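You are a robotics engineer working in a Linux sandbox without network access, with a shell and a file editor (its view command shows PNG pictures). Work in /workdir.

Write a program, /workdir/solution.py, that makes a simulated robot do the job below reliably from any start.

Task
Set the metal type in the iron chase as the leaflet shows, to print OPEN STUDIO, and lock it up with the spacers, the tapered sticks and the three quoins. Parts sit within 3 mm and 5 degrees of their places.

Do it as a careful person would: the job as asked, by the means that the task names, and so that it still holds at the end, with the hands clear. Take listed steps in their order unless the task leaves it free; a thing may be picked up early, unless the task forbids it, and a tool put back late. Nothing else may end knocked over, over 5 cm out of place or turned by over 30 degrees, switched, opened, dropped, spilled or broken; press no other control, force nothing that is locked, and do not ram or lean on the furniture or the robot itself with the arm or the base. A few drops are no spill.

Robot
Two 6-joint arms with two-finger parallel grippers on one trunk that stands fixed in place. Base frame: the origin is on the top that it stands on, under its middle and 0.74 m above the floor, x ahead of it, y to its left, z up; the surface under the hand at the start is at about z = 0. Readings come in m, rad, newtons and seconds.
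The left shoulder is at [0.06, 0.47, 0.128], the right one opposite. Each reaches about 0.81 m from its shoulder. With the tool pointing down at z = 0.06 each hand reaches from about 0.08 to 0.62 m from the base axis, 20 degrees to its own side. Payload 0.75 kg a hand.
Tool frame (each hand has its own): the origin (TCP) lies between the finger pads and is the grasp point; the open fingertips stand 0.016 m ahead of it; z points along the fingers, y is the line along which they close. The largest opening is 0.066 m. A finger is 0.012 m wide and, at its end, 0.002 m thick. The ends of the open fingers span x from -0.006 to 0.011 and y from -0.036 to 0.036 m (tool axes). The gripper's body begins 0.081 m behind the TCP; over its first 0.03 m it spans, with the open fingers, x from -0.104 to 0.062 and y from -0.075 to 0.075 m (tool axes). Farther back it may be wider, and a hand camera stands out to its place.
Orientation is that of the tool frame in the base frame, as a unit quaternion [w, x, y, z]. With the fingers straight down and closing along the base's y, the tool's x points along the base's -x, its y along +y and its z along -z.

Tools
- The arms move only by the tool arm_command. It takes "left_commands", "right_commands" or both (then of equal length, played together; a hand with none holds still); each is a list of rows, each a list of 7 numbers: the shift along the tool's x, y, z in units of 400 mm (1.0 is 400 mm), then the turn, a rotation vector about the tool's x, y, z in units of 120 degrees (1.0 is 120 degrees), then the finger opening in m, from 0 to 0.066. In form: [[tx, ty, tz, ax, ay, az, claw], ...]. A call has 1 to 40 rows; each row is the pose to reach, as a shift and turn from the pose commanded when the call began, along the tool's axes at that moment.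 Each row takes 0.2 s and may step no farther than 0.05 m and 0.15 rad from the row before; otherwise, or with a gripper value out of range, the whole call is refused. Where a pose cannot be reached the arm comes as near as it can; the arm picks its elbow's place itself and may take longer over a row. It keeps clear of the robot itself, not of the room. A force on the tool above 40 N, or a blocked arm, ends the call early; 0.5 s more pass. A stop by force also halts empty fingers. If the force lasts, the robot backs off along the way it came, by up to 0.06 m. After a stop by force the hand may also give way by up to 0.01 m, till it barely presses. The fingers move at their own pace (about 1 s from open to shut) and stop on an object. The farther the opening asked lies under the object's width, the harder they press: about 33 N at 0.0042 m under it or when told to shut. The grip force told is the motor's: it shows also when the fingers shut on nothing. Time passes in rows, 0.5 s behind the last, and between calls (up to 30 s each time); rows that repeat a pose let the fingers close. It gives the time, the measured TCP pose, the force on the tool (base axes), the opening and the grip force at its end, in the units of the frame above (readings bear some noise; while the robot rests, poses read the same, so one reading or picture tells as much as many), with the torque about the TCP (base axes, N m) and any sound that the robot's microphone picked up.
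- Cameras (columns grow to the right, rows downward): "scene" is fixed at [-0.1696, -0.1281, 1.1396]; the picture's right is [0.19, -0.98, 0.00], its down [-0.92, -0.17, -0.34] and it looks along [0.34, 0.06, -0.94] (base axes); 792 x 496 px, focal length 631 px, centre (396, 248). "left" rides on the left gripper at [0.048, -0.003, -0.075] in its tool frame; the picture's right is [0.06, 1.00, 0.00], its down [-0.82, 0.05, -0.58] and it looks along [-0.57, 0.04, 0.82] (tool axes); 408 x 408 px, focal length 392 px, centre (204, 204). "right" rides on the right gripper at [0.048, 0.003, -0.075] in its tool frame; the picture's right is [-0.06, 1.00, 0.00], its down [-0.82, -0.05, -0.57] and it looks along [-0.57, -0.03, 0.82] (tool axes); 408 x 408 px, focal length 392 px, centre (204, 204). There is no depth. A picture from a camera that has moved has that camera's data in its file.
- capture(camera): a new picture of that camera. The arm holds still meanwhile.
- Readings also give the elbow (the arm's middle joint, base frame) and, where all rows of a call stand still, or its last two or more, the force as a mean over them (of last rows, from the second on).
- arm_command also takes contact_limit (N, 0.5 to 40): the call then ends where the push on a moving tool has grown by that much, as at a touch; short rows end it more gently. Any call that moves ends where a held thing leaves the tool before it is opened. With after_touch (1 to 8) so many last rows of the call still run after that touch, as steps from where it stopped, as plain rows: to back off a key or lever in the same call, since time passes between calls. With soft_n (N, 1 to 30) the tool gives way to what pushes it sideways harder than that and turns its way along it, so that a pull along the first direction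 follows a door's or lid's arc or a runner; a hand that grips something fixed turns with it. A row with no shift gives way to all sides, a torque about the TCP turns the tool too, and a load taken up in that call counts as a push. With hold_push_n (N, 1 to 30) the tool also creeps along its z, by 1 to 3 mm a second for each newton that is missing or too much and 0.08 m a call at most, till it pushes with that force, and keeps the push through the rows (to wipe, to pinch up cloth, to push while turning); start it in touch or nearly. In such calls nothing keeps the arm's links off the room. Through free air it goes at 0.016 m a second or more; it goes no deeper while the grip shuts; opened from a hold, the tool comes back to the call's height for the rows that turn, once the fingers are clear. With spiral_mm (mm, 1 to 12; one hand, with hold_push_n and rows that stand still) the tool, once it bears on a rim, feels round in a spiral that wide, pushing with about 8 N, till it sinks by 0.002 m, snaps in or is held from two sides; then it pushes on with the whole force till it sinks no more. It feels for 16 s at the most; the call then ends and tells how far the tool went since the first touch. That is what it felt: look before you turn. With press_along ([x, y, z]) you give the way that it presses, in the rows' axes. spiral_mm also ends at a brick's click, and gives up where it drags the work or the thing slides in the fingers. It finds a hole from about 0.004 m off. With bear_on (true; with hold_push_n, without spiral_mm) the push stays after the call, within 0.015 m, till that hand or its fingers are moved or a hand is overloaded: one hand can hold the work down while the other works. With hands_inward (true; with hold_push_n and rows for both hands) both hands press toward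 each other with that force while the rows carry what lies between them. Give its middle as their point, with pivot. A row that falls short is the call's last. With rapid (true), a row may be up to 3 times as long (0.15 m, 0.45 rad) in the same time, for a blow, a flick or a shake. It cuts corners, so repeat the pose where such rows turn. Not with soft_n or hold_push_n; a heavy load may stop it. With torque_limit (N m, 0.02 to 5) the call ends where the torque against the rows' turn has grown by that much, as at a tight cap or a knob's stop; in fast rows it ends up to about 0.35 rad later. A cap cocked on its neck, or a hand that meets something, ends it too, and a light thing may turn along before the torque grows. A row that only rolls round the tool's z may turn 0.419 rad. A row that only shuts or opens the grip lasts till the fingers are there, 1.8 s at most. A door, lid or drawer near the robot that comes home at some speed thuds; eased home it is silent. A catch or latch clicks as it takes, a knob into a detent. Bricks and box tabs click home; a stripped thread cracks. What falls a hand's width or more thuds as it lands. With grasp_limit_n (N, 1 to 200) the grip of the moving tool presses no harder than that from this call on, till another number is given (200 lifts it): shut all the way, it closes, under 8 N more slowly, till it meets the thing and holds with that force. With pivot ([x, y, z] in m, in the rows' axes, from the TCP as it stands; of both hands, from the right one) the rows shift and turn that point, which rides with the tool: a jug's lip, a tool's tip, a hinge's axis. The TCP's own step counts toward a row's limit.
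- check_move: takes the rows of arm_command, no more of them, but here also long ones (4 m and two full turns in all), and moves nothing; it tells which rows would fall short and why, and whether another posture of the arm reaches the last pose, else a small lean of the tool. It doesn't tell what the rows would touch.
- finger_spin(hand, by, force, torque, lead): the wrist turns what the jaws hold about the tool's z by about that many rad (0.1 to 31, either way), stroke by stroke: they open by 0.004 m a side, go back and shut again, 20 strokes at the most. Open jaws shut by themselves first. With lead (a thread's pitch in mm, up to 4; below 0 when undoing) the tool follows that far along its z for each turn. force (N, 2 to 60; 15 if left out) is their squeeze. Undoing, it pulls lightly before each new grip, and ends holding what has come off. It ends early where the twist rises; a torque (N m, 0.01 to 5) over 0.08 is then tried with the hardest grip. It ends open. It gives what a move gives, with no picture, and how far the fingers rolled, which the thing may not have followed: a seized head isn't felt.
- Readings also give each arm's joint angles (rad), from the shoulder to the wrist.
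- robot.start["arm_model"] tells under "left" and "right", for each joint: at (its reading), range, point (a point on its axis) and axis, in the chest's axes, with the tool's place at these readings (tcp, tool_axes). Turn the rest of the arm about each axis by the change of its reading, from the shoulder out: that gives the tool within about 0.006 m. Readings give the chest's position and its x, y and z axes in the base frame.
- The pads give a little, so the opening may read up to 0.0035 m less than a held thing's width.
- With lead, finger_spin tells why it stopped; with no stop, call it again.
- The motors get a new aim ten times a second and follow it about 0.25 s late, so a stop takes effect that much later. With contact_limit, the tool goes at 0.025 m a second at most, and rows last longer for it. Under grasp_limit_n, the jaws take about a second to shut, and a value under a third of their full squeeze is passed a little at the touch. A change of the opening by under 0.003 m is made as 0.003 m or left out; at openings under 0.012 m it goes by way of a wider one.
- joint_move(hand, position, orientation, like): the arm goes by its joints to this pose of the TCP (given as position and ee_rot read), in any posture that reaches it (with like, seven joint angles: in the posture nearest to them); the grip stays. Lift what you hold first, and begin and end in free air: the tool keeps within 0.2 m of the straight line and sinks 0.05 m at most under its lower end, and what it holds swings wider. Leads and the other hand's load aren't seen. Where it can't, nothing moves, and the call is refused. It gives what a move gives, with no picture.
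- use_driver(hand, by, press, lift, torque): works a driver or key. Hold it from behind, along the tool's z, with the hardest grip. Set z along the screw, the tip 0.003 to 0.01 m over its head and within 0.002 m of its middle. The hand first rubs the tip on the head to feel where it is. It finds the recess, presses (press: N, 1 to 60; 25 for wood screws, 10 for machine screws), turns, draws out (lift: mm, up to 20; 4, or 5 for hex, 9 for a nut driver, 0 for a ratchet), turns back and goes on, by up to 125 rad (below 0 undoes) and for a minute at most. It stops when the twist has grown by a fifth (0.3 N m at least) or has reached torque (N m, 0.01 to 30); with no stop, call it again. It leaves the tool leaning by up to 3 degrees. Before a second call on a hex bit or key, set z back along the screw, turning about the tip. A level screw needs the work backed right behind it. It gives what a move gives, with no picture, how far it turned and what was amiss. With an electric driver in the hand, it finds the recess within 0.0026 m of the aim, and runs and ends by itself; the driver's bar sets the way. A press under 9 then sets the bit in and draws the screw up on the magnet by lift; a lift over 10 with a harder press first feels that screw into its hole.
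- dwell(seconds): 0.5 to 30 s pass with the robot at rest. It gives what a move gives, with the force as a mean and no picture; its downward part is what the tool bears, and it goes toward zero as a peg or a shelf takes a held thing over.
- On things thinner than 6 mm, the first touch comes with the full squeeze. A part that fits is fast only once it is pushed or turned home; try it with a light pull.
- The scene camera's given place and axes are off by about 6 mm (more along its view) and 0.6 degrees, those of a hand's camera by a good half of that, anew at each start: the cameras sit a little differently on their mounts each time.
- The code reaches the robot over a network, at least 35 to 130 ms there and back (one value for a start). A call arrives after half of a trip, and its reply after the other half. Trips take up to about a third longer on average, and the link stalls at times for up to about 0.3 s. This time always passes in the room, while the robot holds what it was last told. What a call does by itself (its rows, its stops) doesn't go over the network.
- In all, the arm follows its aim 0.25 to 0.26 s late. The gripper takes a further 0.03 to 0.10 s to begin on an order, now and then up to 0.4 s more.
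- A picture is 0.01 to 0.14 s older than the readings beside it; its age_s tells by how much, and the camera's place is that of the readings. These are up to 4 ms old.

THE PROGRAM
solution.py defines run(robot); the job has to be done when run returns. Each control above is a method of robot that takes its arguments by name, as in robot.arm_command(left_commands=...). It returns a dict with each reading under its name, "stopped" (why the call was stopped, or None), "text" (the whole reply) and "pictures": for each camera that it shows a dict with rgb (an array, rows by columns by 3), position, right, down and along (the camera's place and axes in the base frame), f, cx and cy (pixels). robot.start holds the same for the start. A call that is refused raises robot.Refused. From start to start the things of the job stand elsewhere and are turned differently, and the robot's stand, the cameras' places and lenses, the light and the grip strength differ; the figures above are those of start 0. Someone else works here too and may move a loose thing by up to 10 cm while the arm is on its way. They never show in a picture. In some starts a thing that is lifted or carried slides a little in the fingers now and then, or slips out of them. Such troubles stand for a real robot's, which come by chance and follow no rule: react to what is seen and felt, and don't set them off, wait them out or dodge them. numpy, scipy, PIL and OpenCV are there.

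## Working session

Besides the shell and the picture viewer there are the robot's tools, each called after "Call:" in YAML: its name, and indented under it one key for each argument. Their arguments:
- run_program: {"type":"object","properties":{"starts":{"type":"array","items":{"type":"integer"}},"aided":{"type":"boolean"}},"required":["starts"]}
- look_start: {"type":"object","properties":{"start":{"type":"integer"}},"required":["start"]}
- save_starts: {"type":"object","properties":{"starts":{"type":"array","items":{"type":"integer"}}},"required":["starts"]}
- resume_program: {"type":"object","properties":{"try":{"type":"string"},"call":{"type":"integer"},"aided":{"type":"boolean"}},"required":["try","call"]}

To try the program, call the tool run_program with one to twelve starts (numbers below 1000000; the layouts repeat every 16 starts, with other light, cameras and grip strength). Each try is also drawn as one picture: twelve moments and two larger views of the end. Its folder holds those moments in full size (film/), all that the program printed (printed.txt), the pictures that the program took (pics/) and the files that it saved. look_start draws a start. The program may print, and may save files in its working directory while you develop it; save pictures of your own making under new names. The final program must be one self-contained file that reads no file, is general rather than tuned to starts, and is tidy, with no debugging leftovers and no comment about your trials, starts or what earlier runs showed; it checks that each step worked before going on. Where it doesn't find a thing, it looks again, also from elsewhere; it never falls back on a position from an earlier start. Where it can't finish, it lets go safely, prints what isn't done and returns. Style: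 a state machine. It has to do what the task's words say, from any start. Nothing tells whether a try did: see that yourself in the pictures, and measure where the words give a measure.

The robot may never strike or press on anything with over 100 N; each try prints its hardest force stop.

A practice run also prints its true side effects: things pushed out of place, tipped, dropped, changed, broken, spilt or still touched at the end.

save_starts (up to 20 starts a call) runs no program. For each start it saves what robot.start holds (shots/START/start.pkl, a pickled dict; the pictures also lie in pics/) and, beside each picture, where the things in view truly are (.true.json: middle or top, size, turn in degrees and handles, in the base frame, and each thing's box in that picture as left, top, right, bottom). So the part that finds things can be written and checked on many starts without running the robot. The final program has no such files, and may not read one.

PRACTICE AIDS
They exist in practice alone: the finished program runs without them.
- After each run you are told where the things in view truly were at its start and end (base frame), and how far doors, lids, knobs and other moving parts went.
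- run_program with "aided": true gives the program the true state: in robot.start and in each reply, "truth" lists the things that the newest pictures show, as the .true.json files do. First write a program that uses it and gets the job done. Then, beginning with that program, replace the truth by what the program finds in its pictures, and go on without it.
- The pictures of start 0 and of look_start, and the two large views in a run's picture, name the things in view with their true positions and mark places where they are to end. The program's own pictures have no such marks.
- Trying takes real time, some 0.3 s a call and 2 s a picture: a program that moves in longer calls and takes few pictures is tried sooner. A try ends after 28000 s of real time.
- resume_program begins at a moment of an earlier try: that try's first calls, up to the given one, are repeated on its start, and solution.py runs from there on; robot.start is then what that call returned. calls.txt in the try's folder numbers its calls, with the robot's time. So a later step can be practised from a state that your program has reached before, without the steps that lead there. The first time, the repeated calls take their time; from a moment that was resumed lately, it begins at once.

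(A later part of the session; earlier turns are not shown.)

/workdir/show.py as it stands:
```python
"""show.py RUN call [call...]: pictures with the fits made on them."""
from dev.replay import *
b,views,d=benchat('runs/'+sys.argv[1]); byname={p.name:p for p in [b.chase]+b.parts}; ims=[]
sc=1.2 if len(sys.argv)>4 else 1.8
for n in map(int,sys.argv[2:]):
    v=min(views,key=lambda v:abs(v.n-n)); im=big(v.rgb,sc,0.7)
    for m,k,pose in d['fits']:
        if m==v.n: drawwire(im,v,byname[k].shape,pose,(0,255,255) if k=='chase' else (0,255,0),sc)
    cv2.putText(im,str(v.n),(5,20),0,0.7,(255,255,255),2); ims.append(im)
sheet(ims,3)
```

Call:
run_program:
  starts: [2,6,8,9,11,12]

```text
start 2: the program ran to its end; ended at 1446 s after 800 calls; force stops 0; side effects: none; picture: runs/021_start2/film.png
truly, at the start (base frame, m): iron chase middle [0.353, -0.05, 0.012], turned -80.0 degrees; short spacer bar middle [0.205, -0.313, 0.008], turned 32.0 degrees; long spacer bar middle [0.334, -0.294, 0.008], turned -94.0 degrees; star block middle [0.329, 0.277, 0.012], turned 105.0 degrees; letter n block middle [0.348, 0.137, 0.012], turned 62.0 degrees; letter e block middle [0.129, 0.313, 0.012], turned -137.0 degrees; letter p block middle [0.185, -0.133, 0.012], turned -175.0 degrees; letter o block middle [0.223, 0.143, 0.012], turned -67.0 degrees; star block middle [0.429, 0.271, 0.012], turned 90.0 degrees; letter o block middle [0.151, 0.219, 0.012], turned -127.0 degrees; letter i block middle [0.1, 0.008, 0.012], turned -165.0 degrees; letter d block middle [0.296, 0.343, 0.012], turned 125.0 degrees; letter u block middle [0.457, 0.337, 0.012], turned 14.0 degrees; letter t block middle [0.401, 0.46, 0.012], turned 153.0 degrees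; letter s block middle [0.349, 0.215, 0.012], turned 35.0 degrees; thin spacer strip middle [0.507, -0.22, 0.008], turned 7.0 degrees
truly, at the end (base frame, m): iron chase middle [0.353, -0.049, 0.012], turned -80.0 degrees; short spacer bar middle [0.358, 0.049, 0.016], turned 100.0 degrees; long spacer bar middle [0.417, -0.025, 0.016], turned -80.0 degrees; star block middle [0.377, 0.033, 0.02], turned -80.0 degrees; letter n block middle [0.382, 0.007, 0.02], turned -80.0 degrees; letter e block middle [0.386, -0.019, 0.02], turned -80.0 degrees; letter p block middle [0.39, -0.042, 0.02], turned -80.0 degrees; letter o block middle [0.329, 0.02, 0.02], turned 100.0 degrees; star block middle [0.399, -0.094, 0.02], turned 100.0 degrees; letter o block middle [0.395, -0.069, 0.02], turned -80.0 degrees; letter i block middle [0.332, -0.001, 0.02], turned 100.0 degrees; letter d block middle [0.336, -0.022, 0.02], turned -80.0 degrees; letter u block middle [0.341, -0.049, 0.02], turned -80.0 degrees; letter t block middle [0.336, -0.078, 0.02], turned -80.0 degrees; letter s block middle [0.349, 0.215, 0.012], turned 35.0 degrees; thin spacer strip middle [0.364, -0.034, 0.016], turned 100.0 degrees
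Trouble: the left hand was stopped as it rose: stopped in row 5 (left hand): the held thing left the tool; the commanded pose is now the measured one.
Trouble: the N block is not where it was.
Trouble: the chase is not where it was.
Trouble: no way to bring the long spacer to its place.
Trouble: no way to bring the short spacer to its place.
Trouble: no way to bring the short spacer to its place.
Trouble: no way to bring the short spacer to its place.
Not done: short spacer, long spacer, N block, E block, P block, O block, star block, thin strip, O block, I block, D block, U block, T block, S block, short stick, long stick, green quoin, red quoin, blue quoin.
real 926 s, cpu 398 s, done 1

start 6: the program ran to its end; ended at 1595 s after 920 calls; force stops 0; side effects: none; picture: runs/021_start6/film.png
truly, at the start (base frame, m): iron chase middle [0.28, -0.005, 0.012], turned -91.0 degrees; short spacer bar middle [0.141, -0.256, 0.008], turned -90.0 degrees; long spacer bar middle [0.339, -0.206, 0.008], turned 2.0 degrees; star block middle [0.186, 0.27, 0.012], turned -88.0 degrees; letter n block middle [0.516, 0.186, 0.012], turned -42.0 degrees; letter e block middle [0.361, 0.403, 0.012], turned 51.0 degrees; letter p block middle [0.433, 0.275, 0.012], turned -10.0 degrees; letter o block middle [0.141, -0.054, 0.012], turned -99.0 degrees; star block middle [0.198, 0.321, 0.012], turned -138.0 degrees; letter o block middle [0.067, 0.093, 0.012], turned 2.0 degrees; letter i block middle [0.115, 0.322, 0.012], turned 147.0 degrees; letter d block middle [0.349, 0.224, 0.012], turned 39.0 degrees; letter u block middle [0.231, 0.177, 0.012], turned 40.0 degrees; letter t block middle [0.453, 0.114, 0.012], turned 20.0 degrees; letter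 s block middle [0.275, 0.303, 0.012], turned 133.0 degrees; thin spacer strip middle [0.448, -0.195, 0.008], turned -79.0 degrees
truly, at the end (base frame, m): iron chase middle [0.28, -0.005, 0.012], turned -91.0 degrees; short spacer bar middle [0.304, 0.091, 0.016], turned 89.0 degrees; long spacer bar middle [0.348, 0.007, 0.016], turned 89.0 degrees; star block middle [0.318, -0.057, 0.02], turned -91.0 degrees; letter n block middle [0.32, 0.045, 0.02], turned 89.0 degrees; letter e block middle [0.319, 0.019, 0.02], turned -91.0 degrees; letter p block middle [0.319, -0.005, 0.02], turned -91.0 degrees; letter o block middle [0.318, -0.032, 0.02], turned -91.0 degrees; star block middle [0.32, 0.071, 0.02], turned -91.0 degrees; letter o block middle [0.27, 0.069, 0.02], turned 89.0 degrees; letter i block middle [0.27, 0.047, 0.02], turned 89.0 degrees; letter d block middle [0.269, 0.026, 0.02], turned -91.0 degrees; letter u block middle [0.269, -0.002, 0.02], turned -91.0 degrees; letter t block middle [0.262, -0.029, 0.02], turned -91.0 degrees; letter s block middle [0.275, 0.303, 0.012], turned 133.0 degrees; thin spacer strip middle [0.294, 0.008, 0.016], turned -91.0 degrees
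Trouble: the left hand was stopped on its way: stopped in row 11 (left hand): the held thing left the tool; the commanded pose is now the measured one.
Trouble: the left hand was stopped on its way: stopped in row 1 (left hand): the held thing left the tool; the commanded pose is now the measured one.
Trouble: the chase is not where it was.
Trouble: the T block does not show in the chase.
Trouble: no way to bring the short spacer to its place.
Trouble: no way to bring the short spacer to its place.
Trouble: no way to bring the short spacer to its place.
Trouble: no way to bring the short spacer to its place.
Not done: short spacer, long spacer, star block, N block, E block, P block, O block, star block, thin strip, O block, I block, D block, U block, T block, S block, short stick, long stick, green quoin, red quoin, blue quoin.
real 941 s, cpu 356 s, done 0

start 8: the program ran to its end; ended at 1141 s after 670 calls; force stops 0; side effects: none; picture: runs/021_start8/film.png
truly, at the start (base frame, m): iron chase middle [0.293, -0.05, 0.012], turned -89.0 degrees; short spacer bar middle [0.11, -0.085, 0.008], turned 37.0 degrees; long spacer bar middle [0.423, -0.37, 0.008], turned 133.0 degrees; star block middle [0.488, 0.346, 0.012], turned 56.0 degrees; letter n block middle [0.252, 0.282, 0.012], turned -160.0 degrees; letter e block middle [0.173, 0.363, 0.012], turned -39.0 degrees; letter p block middle [0.304, 0.211, 0.012], turned -139.0 degrees; letter o block middle [0.131, 0.117, 0.012], turned -85.0 degrees; star block middle [0.375, 0.113, 0.012], turned -24.0 degrees; letter o block middle [0.24, 0.134, 0.012], turned 18.0 degrees; letter i block middle [0.413, 0.193, 0.012], turned 162.0 degrees; letter d block middle [0.429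, -0.044, 0.012], turned 180.0 degrees; letter u block middle [0.536, 0.173, 0.012], turned -123.0 degrees; letter t block middle [0.049, 0.204, 0.012], turned 1.0 degrees; letter s block middle [0.472, 0.162, 0.012], turned 154.0 degrees; thin spacer strip middle [0.214, -0.24, 0.008], turned 163.0 degrees
truly, at the end (base frame, m): iron chase middle [0.293, -0.05, 0.012], turned -89.0 degrees; short spacer bar middle [0.314, 0.046, 0.016], turned 91.0 degrees; long spacer bar middle [0.361, -0.036, 0.016], turned -89.0 degrees; star block middle [0.332, -0.101, 0.02], turned 91.0 degrees; letter n block middle [0.331, 0.001, 0.02], turned -89.0 degrees; letter e block middle [0.331, -0.025, 0.02], turned -89.0 degrees; letter p block middle [0.331, -0.049, 0.02], turned -89.0 degrees; letter o block middle [0.28, 0.023, 0.02], turned 91.0 degrees; star block middle [0.33, 0.027, 0.02], turned 91.0 degrees; letter o block middle [0.332, -0.076, 0.02], turned 91.0 degrees; letter i block middle [0.28, 0.001, 0.02], turned -89.0 degrees; letter d block middle [0.281, -0.02, 0.02], turned -89.0 degrees; letter u block middle [0.281, -0.048, 0.02], turned -89.0 degrees; letter t block middle [0.282, -0.075, 0.02], turned -89.0 degrees; letter s block middle [0.282, -0.1, 0.02], turned -89.0 degrees; thin spacer strip middle [0.306, -0.037, 0.016], turned -89.0 degrees
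solution.py:2436: RuntimeWarning: invalid value encountered in arccos
  g = a.grasp; out.append(f'{a.arm.hand} cost{a.cost:.1f} w{g.width / MM:.0f} lean{np.degrees(np.arccos(-g.hold[2, 2])):.0f} ' + ('' if a.stage is None else f'stage{a.stage[:2, 3] / MM}') + ('' if a.meeting is None else f'MEET{a.meeting[:3, 3] / MM} take w{a.take_over.width / MM:.0f} angle{np.degrees(np.arccos(g.hold[:3, 2] @ a.take_over.hold[:3, 2])):.0f} gap{hands_gap(g, a.take_over) / MM:.1f}'))
Trouble: the chase is not where it was.
Trouble: no room to push the long spacer.
Trouble: no room to push the long spacer.
Trouble: no way to bring the short spacer to its place.
Trouble: the short spacer does not go home.
Not done: short spacer, long spacer, N block, E block, P block, thin strip, U block, S block, short stick, long stick, green quoin, red quoin, blue quoin.
real 591 s, cpu 148 s, done 7

start 9: the program ran to its end; ended at 1080 s after 654 calls; force stops 0; side effects: none; picture: runs/021_start9/film.png
truly, at the start (base frame, m): iron chase middle [0.232, -0.071, 0.012], turned -5.0 degrees; short spacer bar middle [0.396, -0.362, 0.008], turned 178.0 degrees; long spacer bar middle [0.09, -0.269, 0.008], turned 96.0 degrees; star block middle [0.391, 0.178, 0.012], turned -146.0 degrees; letter n block middle [0.142, 0.093, 0.012], turned -158.0 degrees; letter e block middle [0.305, 0.292, 0.012], turned -50.0 degrees; letter p block middle [0.438, 0.341, 0.012], turned -92.0 degrees; letter o block middle [0.223, 0.383, 0.012], turned 98.0 degrees; star block middle [0.087, 0.141, 0.012], turned -21.0 degrees; letter o block middle [0.279, 0.225, 0.012], turned 88.0 degrees; letter i block middle [0.456, 0.11, 0.012], turned 40.0 degrees; letter d block middle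 [0.225, 0.121, 0.012], turned 134.0 degrees; letter u block middle [0.333, 0.396, 0.012], turned 60.0 degrees; letter t block middle [0.32, 0.147, 0.012], turned -50.0 degrees; letter s block middle [0.457, 0.224, 0.012], turned -107.0 degrees; thin spacer strip middle [0.203, -0.243, 0.008], turned -143.0 degrees
truly, at the end (base frame, m): iron chase middle [0.232, -0.071, 0.012], turned -5.0 degrees; short spacer bar middle [0.138, -0.039, 0.016], turned -5.0 degrees; long spacer bar middle [0.225, -0.002, 0.016], turned -5.0 degrees; star block middle [0.287, -0.037, 0.02], turned -5.0 degrees; letter n block middle [0.185, -0.028, 0.02], turned 175.0 degrees; letter e block middle [0.211, -0.03, 0.02], turned -5.0 degrees; letter p block middle [0.235, -0.032, 0.02], turned -5.0 degrees; letter o block middle [0.158, -0.075, 0.02], turned -5.0 degrees; star block middle [0.159, -0.025, 0.02], turned 175.0 degrees; letter o block middle [0.261, -0.035, 0.02], turned 175.0 degrees; letter i block middle [0.18, -0.078, 0.02], turned -5.0 degrees; letter d block middle [0.201, -0.079, 0.02], turned -5.0 degrees; letter u block middle [0.228, -0.082, 0.02], turned -5.0 degrees; letter t block middle [0.255, -0.085, 0.02], turned -6.0 degrees; letter s block middle [0.28, -0.088, 0.02], turned -6.0 degrees; thin spacer strip middle [0.22, -0.056, 0.016], turned -5.0 degrees
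Trouble: the S block does not show in the chase.
Trouble: the S block does not show in the chase.
Trouble: the E block does not show in the chase.
Trouble: the fingers met something behind the short spacer.
Trouble: the O block does not show in the chase.
Not done: short spacer, long spacer, E block, P block, thin strip, O block, U block, T block, S block, short stick, long stick, green quoin, red quoin, blue quoin.
real 466 s, cpu 65 s, done 6

start 11: the program ran to its end; ended at 1337 s after 843 calls; force stops 0; side effects: none; picture: runs/021_start11/film.png
truly, at the start (base frame, m): iron chase middle [0.203, -0.047, 0.012], turned 67.0 degrees; short spacer bar middle [0.241, -0.409, 0.008], turned -141.0 degrees; long spacer bar middle [0.502, -0.375, 0.008], turned 72.0 degrees; star block middle [0.083, 0.136, 0.012], turned 2.0 degrees; letter n block middle [0.38, 0.396, 0.012], turned -30.0 degrees; letter e block middle [0.251, 0.303, 0.012], turned 125.0 degrees; letter p block middle [0.387, 0.157, 0.012], turned 46.0 degrees; letter o block middle [0.304, 0.152, 0.012], turned -176.0 degrees; star block middle [0.044, 0.297, 0.012], turned 64.0 degrees; letter o block middle [0.142, 0.167, 0.012], turned -168.0 degrees; letter i block middle [0.223, 0.156, 0.012], turned -54.0 degrees; letter d block middle [0.464, 0.126, 0.012], turned 159.0 degrees; letter u block middle [0.361, 0.227, 0.012], turned 54.0 degrees; letter t block middle [0.401, 0.091, 0.012], turned 136.0 degrees; letter s block middle [0.159, 0.323, 0.012], turned -157.0 degrees; thin spacer strip middle [0.179, -0.278, 0.008], turned -123.0 degrees
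truly, at the end (base frame, m): iron chase middle [0.203, -0.047, 0.012], turned 67.0 degrees; short spacer bar middle [0.145, -0.127, 0.016], turned 67.0 degrees; long spacer bar middle [0.135, -0.033, 0.016], turned -113.0 degrees; star block middle [0.137, -0.103, 0.02], turned -113.0 degrees; letter n block middle [0.147, -0.079, 0.02], turned -113.0 degrees; letter e block middle [0.158, -0.055, 0.02], turned 67.0 degrees; letter p block middle [0.167, -0.033, 0.02], turned 67.0 degrees; letter o block middle [0.177, -0.008, 0.02], turned 67.0 degrees; star block middle [0.187, 0.015, 0.02], turned -113.0 degrees; letter o block middle [0.185, -0.119, 0.02], turned 67.0 degrees; letter i block middle [0.194, -0.099, 0.02], turned 67.0 degrees; letter d block middle [0.202, -0.08, 0.02], turned 67.0 degrees; letter u block middle [0.212, -0.054, 0.02], turned 67.0 degrees; letter t block middle [0.23, -0.032, 0.02], turned 68.0 degrees; letter s block middle [0.159, 0.323, 0.012], turned -157.0 degrees; thin spacer strip middle [0.186, -0.053, 0.016], turned -113.0 degrees
Trouble: the chase is not where it was.
Trouble: the chase is nowhere to be seen.
Trouble: the chase is nowhere to be seen.
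Not done: N block, E block, P block, O block, star block, I block, T block, S block, short stick, long stick, green quoin, red quoin, blue quoin.
real 630 s, cpu 125 s, done 7

start 12: the program ran to its end; ended at 1374 s after 846 calls; force stops 0; side effects: none; picture: runs/021_start12/film.png
truly, at the start (base frame, m): iron chase middle [0.284, -0.003, 0.012], turned -90.0 degrees; short spacer bar middle [0.365, -0.207, 0.008], turned -94.0 degrees; long spacer bar middle [0.093, -0.18, 0.008], turned -162.0 degrees; star block middle [0.419, 0.365, 0.012], turned 10.0 degrees; letter n block middle [0.076, 0.106, 0.012], turned -118.0 degrees; letter e block middle [0.282, 0.172, 0.012], turned -134.0 degrees; letter p block middle [0.363, 0.231, 0.012], turned -64.0 degrees; letter o block middle [0.193, 0.174, 0.012], turned -35.0 degrees; star block middle [0.482, 0.248, 0.012], turned 49.0 degrees; letter o block middle [0.276, 0.292, 0.012], turned -146.0 degrees; letter i block middle [0.203, 0.328, 0.012], turned -37.0 degrees; letter d block middle [0.417, 0.041, 0.012], turned 45.0 degrees; letter u block middle [0.155, -0.07, 0.012], turned -88.0 degrees; letter t block middle [0.435, 0.169, 0.012], turned 55.0 degrees; thin spacer strip middle [0.232, -0.264, 0.008], turned 6.0 degrees; long tapered stick middle [0.25, -0.329, 0.008], turned -4.0 degrees
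truly, at the end (base frame, m): iron chase middle [0.284, -0.003, 0.012], turned -90.0 degrees; short spacer bar middle [0.306, 0.093, 0.016], turned -90.0 degrees; long spacer bar middle [0.352, 0.01, 0.016], turned -90.0 degrees; star block middle [0.323, 0.074, 0.02], turned 90.0 degrees; letter n block middle [0.323, 0.048, 0.02], turned -90.0 degrees; letter e block middle [0.323, 0.021, 0.02], turned -90.0 degrees; letter p block middle [0.323, -0.002, 0.02], turned -90.0 degrees; letter o block middle [0.323, -0.029, 0.02], turned 90.0 degrees; star block middle [0.323, -0.055, 0.02], turned -90.0 degrees; letter o block middle [0.272, 0.07, 0.02], turned -90.0 degrees; letter i block middle [0.273, 0.048, 0.02], turned 90.0 degrees; letter d block middle [0.272, 0.027, 0.02], turned -90.0 degrees; letter u block middle [0.264, -0.003, 0.02], turned -90.0 degrees; letter t block middle [0.435, 0.169, 0.012], turned 55.0 degrees; letter s block middle [0.259, 0.401, 0.012], turned -7.0 degrees; thin spacer strip middle [0.298, 0.01, 0.016], turned -90.0 degrees
Trouble: the right hand was stopped as it rose: stopped in row 5 (right hand): the held thing left the tool; the commanded pose is now the measured one.
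Trouble: the thin strip does not show in the chase.
Trouble: the U block did not come down on the bare table.
Trouble: the left hand was stopped as it rose: stopped in row 5 (left hand): the held thing left the tool; the commanded pose is now the measured one.
Trouble: the chase is not where it was.
Trouble: the chase is nowhere to be seen.
Trouble: the chase is nowhere to be seen.
Not done: short spacer, long spacer, thin strip, U block, T block, S block, short stick, long stick, green quoin, red quoin, blue quoin.
real 637 s, cpu 125 s, done 9
```

```bash
cd /workdir; grep -a " chase s\|block s\|strip s\|PRINT" runs/021_start11/log.txt | grep -a -B1 -A0 "block s\|strip s\|PRINT" | grep -a "chase\|PRINT" | cut -c1-80 | tail -32 | awk 'NR%2==0||NR>22'; n=$(grep -a -m1 "PRINT" runs/021_start11/log.txt | cut -d' ' -f1); python3 show.py 021_start11 $n $((n-60))
```

```text
294 chase s0.92 n104 d[-0.  -0.1  0.1][ 0.1  0.1 -0.2]
320 chase s0.92 n136 d[0.4 0.  0.6][-0.   0.1 -0.2]
350 chase s0.90 n161 d[0.1 0.5 0.4][-0.   0.1 -0.1]
377 chase s0.91 n37 d[ 0.1 -0.1 -0.2][-0.  -0.  -0.2]
409 chase s0.95 n47 d[0.2 0.1 0.5][-0.   0.  -0.2]
439 chase s0.84 n139 d[-0.1  0.2  1. ][0.2 0.1 0. ]
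470 chase s0.88 n134 d[-0.2  0.1  0.8][-0.   0.1 -0. ]
484 chase s0.88 n174 d[0.5 0.  0.9][ 0.1  0.1 -0. ]
519 chase s0.91 n126 d[-0.2 -0.4  0.8][-0.   0.1 -0.1]
537 chase s0.91 n124 d[ 0.4 -0.3  1. ][-0.   0.1 -0.2]
567 chase s0.91 n127 d[-0.4  0.   1.2][-0.   0.2  0.1]
586 chase s0.86 n258 d[-0.2  0.3  1.5][0.1 0.3 0.1]
595 chase s0.70 n51 d[-0.4 -0.7  0.7][-0.  -0.  -0.3]
639 chase s0.61 n38 d[-2.6  0.   0.7][0.1 0.  0.4]
664 chase s0.27 n136 d[-2.2 -1.8  1. ][-0.2  0.  -0.4]
664 PRINT Trouble: the chase is not where it was.
672 chase s0.37 n354 d[-2.5 -1.1  1.2][-0.1  0.  -0.3]
752 PRINT Trouble: the chase is nowhere to be seen.
840 PRINT Trouble: the chase is nowhere to be seen.
843 PRINT Not done: N block, E block, P block, O block, star block, I block, T b
843 PRINT real 630 s, cpu 125 s, done 7
```

View /workdir/view/a.png

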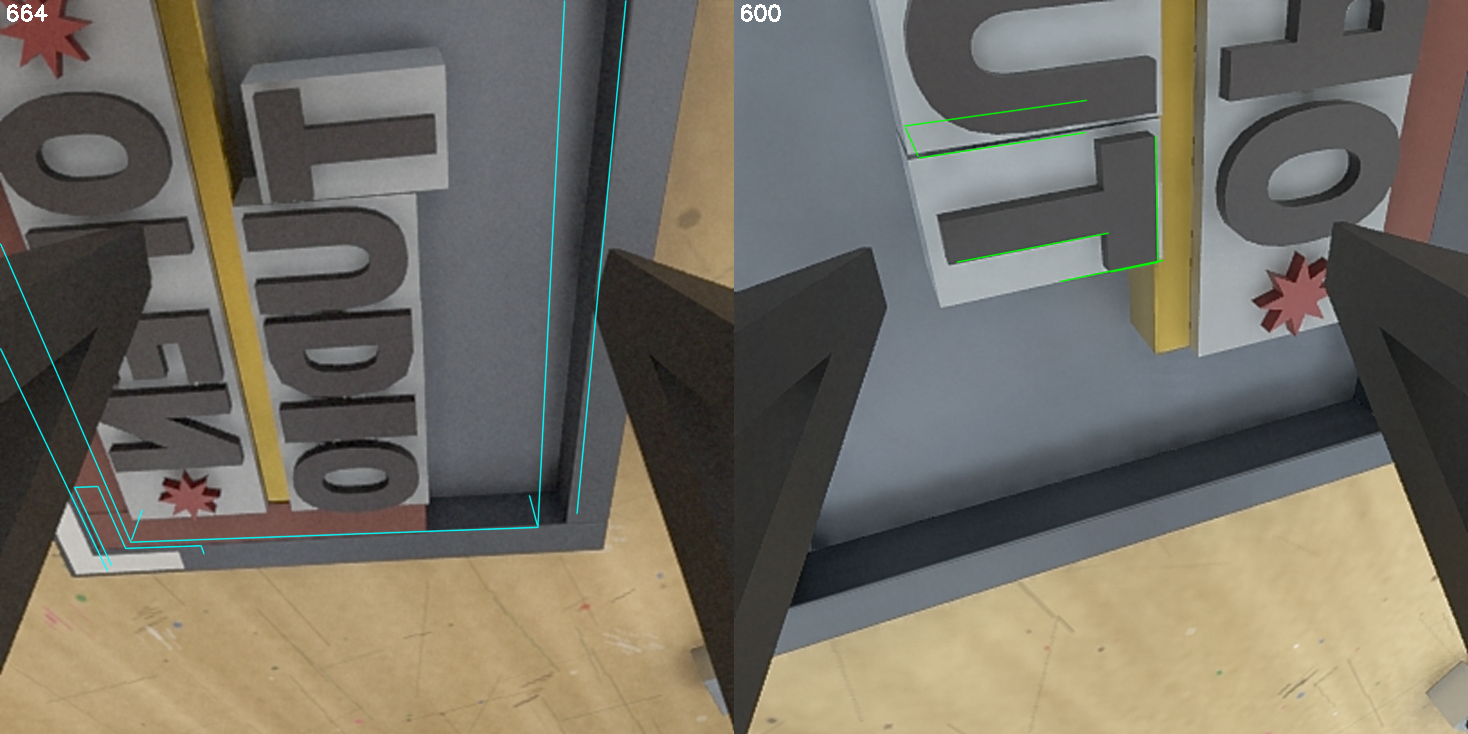

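```bash
cd /workdir; wc -l src/*.py
```

```text
   126 src/10_base.py
    74 src/20_kin.py
    47 src/30_grip.py
    77 src/40_view.py
   104 src/45_calib.py
   163 src/50_shapes.py
   125 src/52_parts.py
   103 src/55_room.py
   136 src/56_fit.py
   161 src/57_search.py
   133 src/58_tumbled.py
   165 src/60_arm.py
   262 src/70_bench.py
   363 src/75_plan.py
   365 src/80_job.py
  2404 total
```

```bash
cd /workdir; cat src/10_base.py src/20_kin.py src/30_grip.py src/40_view.py src/45_calib.py
```

```text
"""Sets the type for OPEN STUDIO in the iron chase and locks it up with sticks and quoins.

The job is a state machine (class Job). The arms first survey the table and calibrate themselves
on its grain. Each part is then found, picked, put down beside its place, pushed home and
measured, in the order of the leaflet. Lengths are in metres and angles in radians.
"""

import itertools
from dataclasses import dataclass, field, replace

import cv2
import numpy as np
from scipy.ndimage import maximum_filter1d
from scipy.spatial import ConvexHull
from scipy.spatial.transform import Rotation

MM = 0.001
DEG = np.pi / 180


class Trouble(Exception):
    """A step could not be done as it was planned."""


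# ---------------------------------------------------------------------------------------------
# Poses: 4 x 4 matrices, single or stacked
# ---------------------------------------------------------------------------------------------

def turn(axis, angle):
    """The pose that turns about the x (0), y (1) or z (2) axis."""
    angle = np.asarray(angle, float)
    pose = np.zeros(angle.shape + (4, 4))
    a, b = (axis + 1) % 3, (axis + 2) % 3
    pose[..., axis, axis] = pose[..., 3, 3] = 1
    pose[..., a, a] = pose[..., b, b] = np.cos(angle)
    pose[..., b, a] = np.sin(angle)
    pose[..., a, b] = -np.sin(angle)
    return pose


def shift(x=0.0, y=0.0, z=0.0):
    x, y, z = np.broadcast_arrays(x, y, z)
    pose = turn(2, np.zeros(x.shape))
    pose[..., :3, 3] = np.stack([x, y, z], -1)
    return pose


def level(x, y, yaw, z=0.0):
    return shift(x, y, z) @ turn(2, yaw)


def screw(twist):
    """The pose given by a shift (first three numbers) and a rotation vector (last three)."""
    twist = np.asarray(twist, float)
    pose = shift(twist[..., 0], twist[..., 1], twist[..., 2])
    pose[..., :3, :3] = Rotation.from_rotvec(twist[..., 3:]).as_matrix()
    return pose


def unscrew(pose):
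    return np.concatenate([pose[..., :3, 3], Rotation.from_matrix(pose[..., :3, :3]).as_rotvec()], -1)


def inverse(pose):
    back = np.zeros_like(pose)
    back[..., :3, :3] = np.swapaxes(pose[..., :3, :3], -1, -2)
    back[..., :3, 3] = -np.einsum('...ij,...j->...i', back[..., :3, :3], pose[..., :3, 3])
    back[..., 3, 3] = 1
    return back


def carry(pose, points):
    """Points (n x 3) moved by a pose, or by each of a stack of poses."""
    return points @ np.swapaxes(pose[..., :3, :3], -1, -2) + pose[..., None, :3, 3]


def yaw_of(pose):
    return np.arctan2(pose[..., 1, 0], pose[..., 0, 0])


def wrap(angle):
    return (angle + np.pi) % (2 * np.pi) - np.pi


def norm(vectors):
    return np.linalg.norm(vectors, axis=-1)


def unit(vector):
    return vector / norm(vector)


def frame(y, z):
    """The turn that has this y axis, and its z axis as near as can be to this one."""
    x = unit(np.cross(y, z))
    pose = np.eye(4)
    pose[:3, :3] = np.c_[x, unit(y), np.cross(x, unit(y))]
    return pose


def flattened(pose):
    """The level pose with the same place and yaw."""
    return level(*pose[:2, 3], yaw_of(pose), pose[2, 3])


def grid(*axes):
    """Every combination of the given values, one to a row."""
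    return np.stack(np.meshgrid(*axes, indexing='ij'), -1).reshape(-1, len(axes))


def span(reach, step):
    """Values from -reach to reach."""
    count = int(round(reach / step))
    return np.arange(-count, count + 1) * step


UP = np.array([0.0, 0.0, 1.0])
DOWN = turn(1, np.pi)
HALF_TURN = turn(2, np.pi)


def tool_pose(x, y, z, yaw, pitch=0.0, roll=0.0):
    """A tool that points down, turned by yaw and leaning by pitch and roll."""
    return level(x, y, yaw, z) @ turn(1, pitch) @ turn(0, roll) @ DOWN


# ---------------------------------------------------------------------------------------------
# Kinematics. Joints: waist, shoulder, elbow, forearm roll, wrist pitch, wrist roll
# ---------------------------------------------------------------------------------------------

UPPER_ARM, UPPER_ARM_BEND, FOREARM, WRIST_TO_TCP = 0.30585, 0.19595, 0.3, 0.1998
JOINT_LOW = np.array([-2.4, -1.2, 0.42, -1.3, 0.3, -2.86])
JOINT_HIGH = np.array([2.4, 1.15, 2.9, 1.3, 2.08, 2.86])


class Kinematics:
    """One arm's geometry, and what has been learnt of how its readings are off."""

    # Joint offsets (6), shift and turn of the foot (6), shift and turn of the camera (6).
    SPREAD = np.r_[np.array([2, 1.5, 1.5, 5, 3, 5]) * DEG, [2 * MM] * 3, 0.4 * DEG, 0.4 * DEG, 1e-6,
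                   [4 * MM] * 3, [0.4 * DEG] * 3]

    def __init__(self, shoulder, mount):
        self.shoulder = np.asarray(shoulder, float)
        self.given_mount = mount
        self.adopt(np.zeros(len(self.SPREAD)))

    def adopt(self, errors):
        self.errors = errors
        self.offsets = errors[:6]
        self.foot = shift(*self.shoulder) @ screw(errors[6:12]) @ shift(*-self.shoulder)
        self.mount = shift(*errors[12:15]) @ self.given_mount @ screw(np.r_[0, 0, 0, errors[15:18]])

    def read_pose(self, joints):
        """The tool's pose as the robot reckons it from these joints."""
        q = np.moveaxis(joints, -1, 0)
        return (shift(*self.shoulder) @ turn(2, q[0]) @ turn(1, q[1] + UPPER_ARM_BEND) @ shift(z=UPPER_ARM)
                @ turn(1, q[2] - UPPER_ARM_BEND) @ shift(z=FOREARM)
                @ turn(2, q[3]) @ turn(1, q[4]) @ turn(2, q[5]) @ shift(z=WRIST_TO_TCP))

    def read_joints(self, pose):
        """The inverse of read_pose; NaN where the pose is out of reach."""
        wrist = pose[..., :3, 3] - WRIST_TO_TCP * pose[..., :3, 2] - self.shoulder
        out, reach = norm(wrist[..., :2]), norm(wrist)
        with np.errstate(invalid='ignore'):
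            bend = np.arccos((reach ** 2 - UPPER_ARM ** 2 - FOREARM ** 2) / (2 * UPPER_ARM * FOREARM))
        waist = np.arctan2(wrist[..., 1], wrist[..., 0])
        lean = np.arctan2(out, wrist[..., 2]) - np.arctan2(FOREARM * np.sin(bend), UPPER_ARM + FOREARM * np.cos(bend))
        rest = turn(1, -lean - bend) @ turn(2, -waist) @ pose
        return np.stack([waist, lean - UPPER_ARM_BEND, bend + UPPER_ARM_BEND,
                         np.arctan2(rest[..., 1, 2], rest[..., 0, 2]),
                         np.arccos(np.clip(rest[..., 2, 2], -1, 1)),
                         np.arctan2(rest[..., 2, 1], -rest[..., 2, 0])], -1)

    def pose(self, joints):
        """Where the tool truly is at these joint readings."""
        return self.foot @ self.read_pose(joints + self.offsets)

    def joints(self, pose):
        """The joint readings at which the tool is truly at this pose."""
        return self.read_joints(inverse(self.foot) @ pose) - self.offsets

    def reaches(self, pose):
        joints = self.joints(pose)
        both = np.stack([joints, joints + self.offsets])
        return np.all((both > JOINT_LOW) & (both < JOINT_HIGH), axis=(0, -1))

    def polar(self, pose):
        """Bearing, radius, height, yaw against the bearing, pitch and roll of a tool pose."""
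        away = pose[:2, 3] - self.shoulder[:2]
        bearing = np.arctan2(away[1], away[0])
        yaw, pitch, roll = Rotation.from_matrix((pose @ DOWN)[:3, :3]).as_euler('ZYX')
        return np.array([bearing, norm(away), pose[2, 3], wrap(yaw - bearing), pitch, roll])

    def from_polar(self, polar):
        bearing, radius, z, yaw, pitch, roll = np.moveaxis(polar, -1, 0)
        return tool_pose(self.shoulder[0] + radius * np.cos(bearing), self.shoulder[1] + radius * np.sin(bearing),
                         z, bearing + yaw, pitch, roll)


# ---------------------------------------------------------------------------------------------
# The gripper's shape, in the tool frame
# ---------------------------------------------------------------------------------------------

WIDE_OPEN, PAD_GIVE = 0.066, 0.4 * MM
FINGERTIPS = shift(3.6 * MM, 0, 16 * MM)
# Fingertips at this height pass over all the parts.
FREE_HEIGHT = 0.05
# Cuts through a finger: height over its tip, its x from and to, its y (beyond the tip's inner face) from and to.
FINGER_CUTS = np.array([[0, -1.4, 8.6, 0, 1.6], [48, -19.2, 17.7, 5, 23.2], [53, -21, 28, 5.5, 26],
                        [74, -28, 31, 7.5, 27]]) * MM
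# Balls that hold the hand: x, y, z, radius.
BODY_BALLS = np.array([
    [0, 0, -0.095, 0.04], [0.012, 0.058, -0.095, 0.027], [-0.012, 0.058, -0.095, 0.027],
    [0.012, -0.058, -0.095, 0.027], [-0.012, -0.058, -0.095, 0.027], [0.052, 0, -0.08, 0.016],
    [-0.088, 0, -0.125, 0.036], [-0.05, 0, -0.14, 0.025], [0, 0, -0.15, 0.04], [0, 0, -0.2, 0.045]])
HAND_BALLS = np.r_[BODY_BALLS, [[0, 0.04, -0.05, 0.028], [0, -0.04, -0.05, 0.028],
                                [0.002, 0.034, -0.005, 0.014], [0.002, -0.034, -0.005, 0.014]]]
NO_LOAD = np.zeros((0, 4))


def finger_corners(side, opening):
    """The four corners of each cut through a finger (cuts x 4 x 3)."""
    return np.array([[(x, side * (opening / 2 + y), FINGERTIPS[2, 3] - height)
                      for x, y in ((x0, y0), (x1, y0), (x1, y1), (x0, y1))] for height, x0, x1, y0, y1 in FINGER_CUTS])


def finger_points(opening):
    """Points all over the lower parts of both fingers."""
    points = []
    for side in (-1, 1):
        tip, root = finger_corners(side, opening)[:2]
        cuts = tip + (root - tip) * np.r_[np.linspace(0, 0.56, 19), 0.65, 0.75, 0.87, 1][:, None, None]
        points += [cuts, (cuts + np.roll(cuts, 1, 1)) / 2]
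    return np.concatenate(points).reshape(-1, 3)


def finger_solids(opening):
    """The lower parts of both fingers, each as its bounding planes."""
    return np.array([ConvexHull(finger_corners(side, opening)[:2].reshape(-1, 3)).equations for side in (-1, 1)])


def raised(tool, height=FREE_HEIGHT, up=UP):
    """A tool pose moved up till the fingertips are at this height."""
    return shift(*np.multiply.outer(up / up[2], np.maximum(0, height - (tool @ FINGERTIPS)[..., 2, 3]))) @ tool


# ---------------------------------------------------------------------------------------------
# Pictures
# ---------------------------------------------------------------------------------------------

def camera_pose(shot):
    pose = shift(*shot['position'])
    pose[:3, :3] = Rotation.from_matrix(np.array([shot['right'], shot['down'], shot['along']]).T).as_matrix()
    return pose


def sample(image, pixels):
    """Bilinear samples of an image at pixels (... x 2)."""
    flat = np.clip(np.nan_to_num(pixels.reshape(-1, 2), nan=-9), -9, 9000).astype(np.float32)
    padded = np.pad(flat, ((0, 1024 - len(flat) % 1024), (0, 0))).reshape(-1, 1024, 2)
    values = cv2.remap(image, padded, None, cv2.INTER_LINEAR, borderMode=cv2.BORDER_CONSTANT)
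    return values.reshape(-1, *image.shape[2:])[:len(flat)].reshape(pixels.shape[:-1] + image.shape[2:])


class Lens:
    def __init__(self, shot):
        self.rows, self.columns = shot['rgb'].shape[:2]
        self.focal = shot['f']
        self.centre = np.array([shot['cx'], shot['cy']]) - 0.5

    def pixels(self, points):
        """Where points of the camera's frame show."""
        return points[..., :2] / np.maximum(points[..., 2:], 1e-3) * self.focal + self.centre

    def rays(self, pixels):
        flat = (pixels - self.centre) / self.focal
        return np.concatenate([flat, np.ones_like(flat[..., :1])], -1)

    def room(self, mount, opening):
        """For each pixel, how many pixels away the nearest finger or border is."""
        free = np.zeros((self.rows, self.columns), np.uint8)
        free[1:-1, 1:-1] = 1
        for side in (-1, 1):
            cuts = self.pixels(carry(inverse(mount), finger_corners(side, opening)))
            for lower, upper in zip(cuts, cuts[1:]):
                hull = cv2.convexHull(np.clip(np.r_[lower, upper], -2e4, 2e4).round().astype(np.int32))
                cv2.fillConvexPoly(free, hull, 0)
        return cv2.distanceTransform(free, cv2.DIST_L2, 3)


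class View:
    """One picture of a hand's camera."""

    def __init__(self, arm, shot):
        self.arm, self.lens, self.opening = arm, arm.lens, arm.width
        self.rgb = np.asarray(shot['rgb'])[..., :3]
        read = camera_pose(shot) @ inverse(arm.kinematics.given_mount)
        read[:3, 3] = arm.read[:3, 3]
        self.joints = arm.kinematics.read_joints(read)
        self.smooth = cv2.GaussianBlur(self.rgb.astype(np.float32), (0, 0), 0.7)
        self.log = np.log(self.smooth + 8)
        self.settle()

    def settle(self, nudge=np.eye(4)):
        """Works out the camera's place from the arm's calibration."""
        self.tool = self.arm.kinematics.pose(self.joints) @ nudge
        self.pose = self.tool @ self.arm.kinematics.mount
        self.eye = self.pose[:3, 3]
        self.room = self.lens.room(self.arm.kinematics.mount, self.opening)

    def pixels(self, points):
        return self.lens.pixels((points - self.eye) @ self.pose[:3, :3])

    def on_plane(self, pixels, height):
        rays = self.lens.rays(pixels) @ self.pose[:3, :3].T
        return self.eye + rays * (height - self.eye[2]) / np.minimum(rays[..., 2:], -1e-3)


def chroma(log):
    """Blueness and greenness against red, of logarithmic colours."""
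    return np.stack([log[..., 2] - log[..., 0], log[..., 1] - log[..., 0]], -1)


# ---------------------------------------------------------------------------------------------
# Self-calibration on the table's grain
# ---------------------------------------------------------------------------------------------

GRAIN_HEIGHT = 0.5 * MM


def wood_chroma(views):
    """The table's colour as this camera gives it: the commonest warm colour in its pictures."""
    colours = np.concatenate([chroma(view.log)[view.room > 15][::11] for view in views])
    colours = colours[(colours[:, 0] < -0.25) & (colours[:, 1] > -0.45)]
    middle = np.median(colours, 0)
    return np.median(colours[norm(colours - middle) < 0.15], 0)


def grain_features(view):
    """Marks in the table's grain: their pixels, their rough places and their descriptors."""
    cell, cells = 0.7 * MM, 560
    middle = view.on_plane(view.lens.centre - (0, 60), 0)
    steps = (np.arange(cells) - cells / 2) * cell
    points = np.stack([*np.meshgrid(middle[0] + steps, middle[1] + steps), np.zeros((cells, cells))], -1)
    pixels = view.pixels(points)
    log = sample(view.log, pixels)
    wood = (norm(chroma(log) - view.arm.wood) < 0.2) & (sample(view.room, pixels) > 8)
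    wood = cv2.morphologyEx(wood.astype(np.uint8), cv2.MORPH_CLOSE, np.ones((11, 11)))
    grey = log.mean(-1)
    grey = cv2.GaussianBlur(grey, (0, 0), 0.8) - cv2.GaussianBlur(grey, (0, 0), 7)
    marks, descriptors = cv2.SIFT_create(900, contrastThreshold=0.02).detectAndCompute(
        np.clip(128 + 900 * grey, 0, 255).astype(np.uint8), cv2.erode(wood, np.ones((13, 13))))
    if len(marks) < 12:
        return None
    places = middle[:2] + (np.array([mark.pt for mark in marks]) - 0.25 - cells / 2) * cell
    return view.pixels(np.c_[places, np.zeros(len(places))]), places, descriptors


def match_grain(views):
    """Rows of: two views' numbers and the rays along which they see the same mark."""
    found = [(number, grain_features(view)) for number, view in enumerate(views)]
    rows = []
    for (i, first), (j, second) in itertools.combinations([item for item in found if item[1]], 2):
        if norm(first[1].mean(0) - second[1].mean(0)) > 0.35:
            continue
        gaps = np.hypot(*(first[1].T[:, :, None] - second[1].T[:, None, :]))
        pairs = cv2.BFMatcher().knnMatch(first[2], second[2], k=2, mask=(gaps < 0.1).astype(np.uint8))
        pairs = np.array([(pair[0].queryIdx, pair[0].trainIdx) for pair in pairs
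                          if len(pair) == 2 and pair[0].distance < 0.75 * pair[1].distance])
        if len(pairs) < 12:
            continue
        warp, agree = cv2.findHomography(first[1][pairs[:, 0]] / MM, second[1][pairs[:, 1]] / MM, cv2.RANSAC, 0.9)
        if warp is None or agree.sum() < 12:
            continue
        pairs = pairs[agree[:, 0] > 0]
        for a, b in pairs[::len(pairs) // 50 + 1]:
            rows.append(np.r_[i, j, views[i].lens.rays(first[0][a]), views[j].lens.rays(second[0][b])])
    return np.array(rows).reshape(-1, 8)


def calibrate(arms, views):
    """Fits both arms' errors so that all pictures agree on the table. Gives each view's match count."""
    matches = match_grain(views)
    first, second = matches[:, 0].astype(int), matches[:, 1].astype(int)
    size = len(Kinematics.SPREAD)
    spread = np.r_[np.tile(Kinematics.SPREAD, len(arms)), np.tile([0.2 * MM] * 3 + [0.04 * DEG] * 3, len(views))]
    values = np.r_[np.concatenate([arm.kinematics.errors for arm in arms]), np.zeros(6 * len(views))]
    joints = np.array([view.joints for view in views])
    owner = np.array([arms.index(view.arm) for view in views])

    def cameras(values):
        poses = np.zeros((len(views), 4, 4))
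        nudges = screw(values[size * len(arms):].reshape(-1, 6))
        for number, arm in enumerate(arms):
            arm.kinematics.adopt(values[number * size:(number + 1) * size])
            own = owner == number
            poses[own] = arm.kinematics.pose(joints[own]) @ nudges[own] @ arm.kinematics.mount
        return poses

    def misses(a, b):
        rays = np.einsum('nij,nj->ni', a[:, :3, :3], matches[:, 2:5])
        marks = a[:, :3, 3] - rays * ((a[:, 2, 3] - GRAIN_HEIGHT) / rays[:, 2])[:, None]
        seen = np.einsum('nji,nj->ni', b[:, :3, :3], marks - b[:, :3, 3])
        return (seen[:, :2] / seen[:, 2:] - matches[:, 5:7]) * views[0].lens.focal

    tiny, rows = 1e-6, np.arange(len(matches))
    for round_number in range(18):
        poses = cameras(values)
        miss = misses(poses[first], poses[second])
        by_camera = np.zeros((len(matches), 2, len(views), 6))
        for axis, step in enumerate(screw(np.eye(6) * tiny)):
            by_camera[rows, :, first, axis] = (misses(poses[first] @ step, poses[second]) - miss) / tiny
            by_camera[rows, :, second, axis] = (misses(poses[first], poses[second] @ step) - miss) / tiny
        chain = np.array([unscrew(inverse(poses) @ cameras(values + step)).ravel() / tiny
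                          for step in np.eye(len(values)) * tiny]).T
        weight = np.repeat(2 / (1 + (norm(miss) / max(1.0, 80 * 0.65 ** round_number)) ** 2), 2)
        by_camera = by_camera.reshape(2 * len(matches), 6 * len(views))
        normal = chain.T @ (by_camera.T @ (by_camera * weight[:, None])) @ chain + np.diag(spread ** -2)
        slope = chain.T @ (by_camera.T @ (weight * miss.ravel())) + values / spread ** 2
        values = values - np.linalg.solve(normal, slope)
    cameras(values)
    for view, nudge in zip(views, screw(values[size * len(arms):].reshape(-1, 6))):
        view.settle(nudge)
    good = norm(miss) < 1.5
    return np.bincount(np.r_[first[good], second[good]], minlength=len(views))
```

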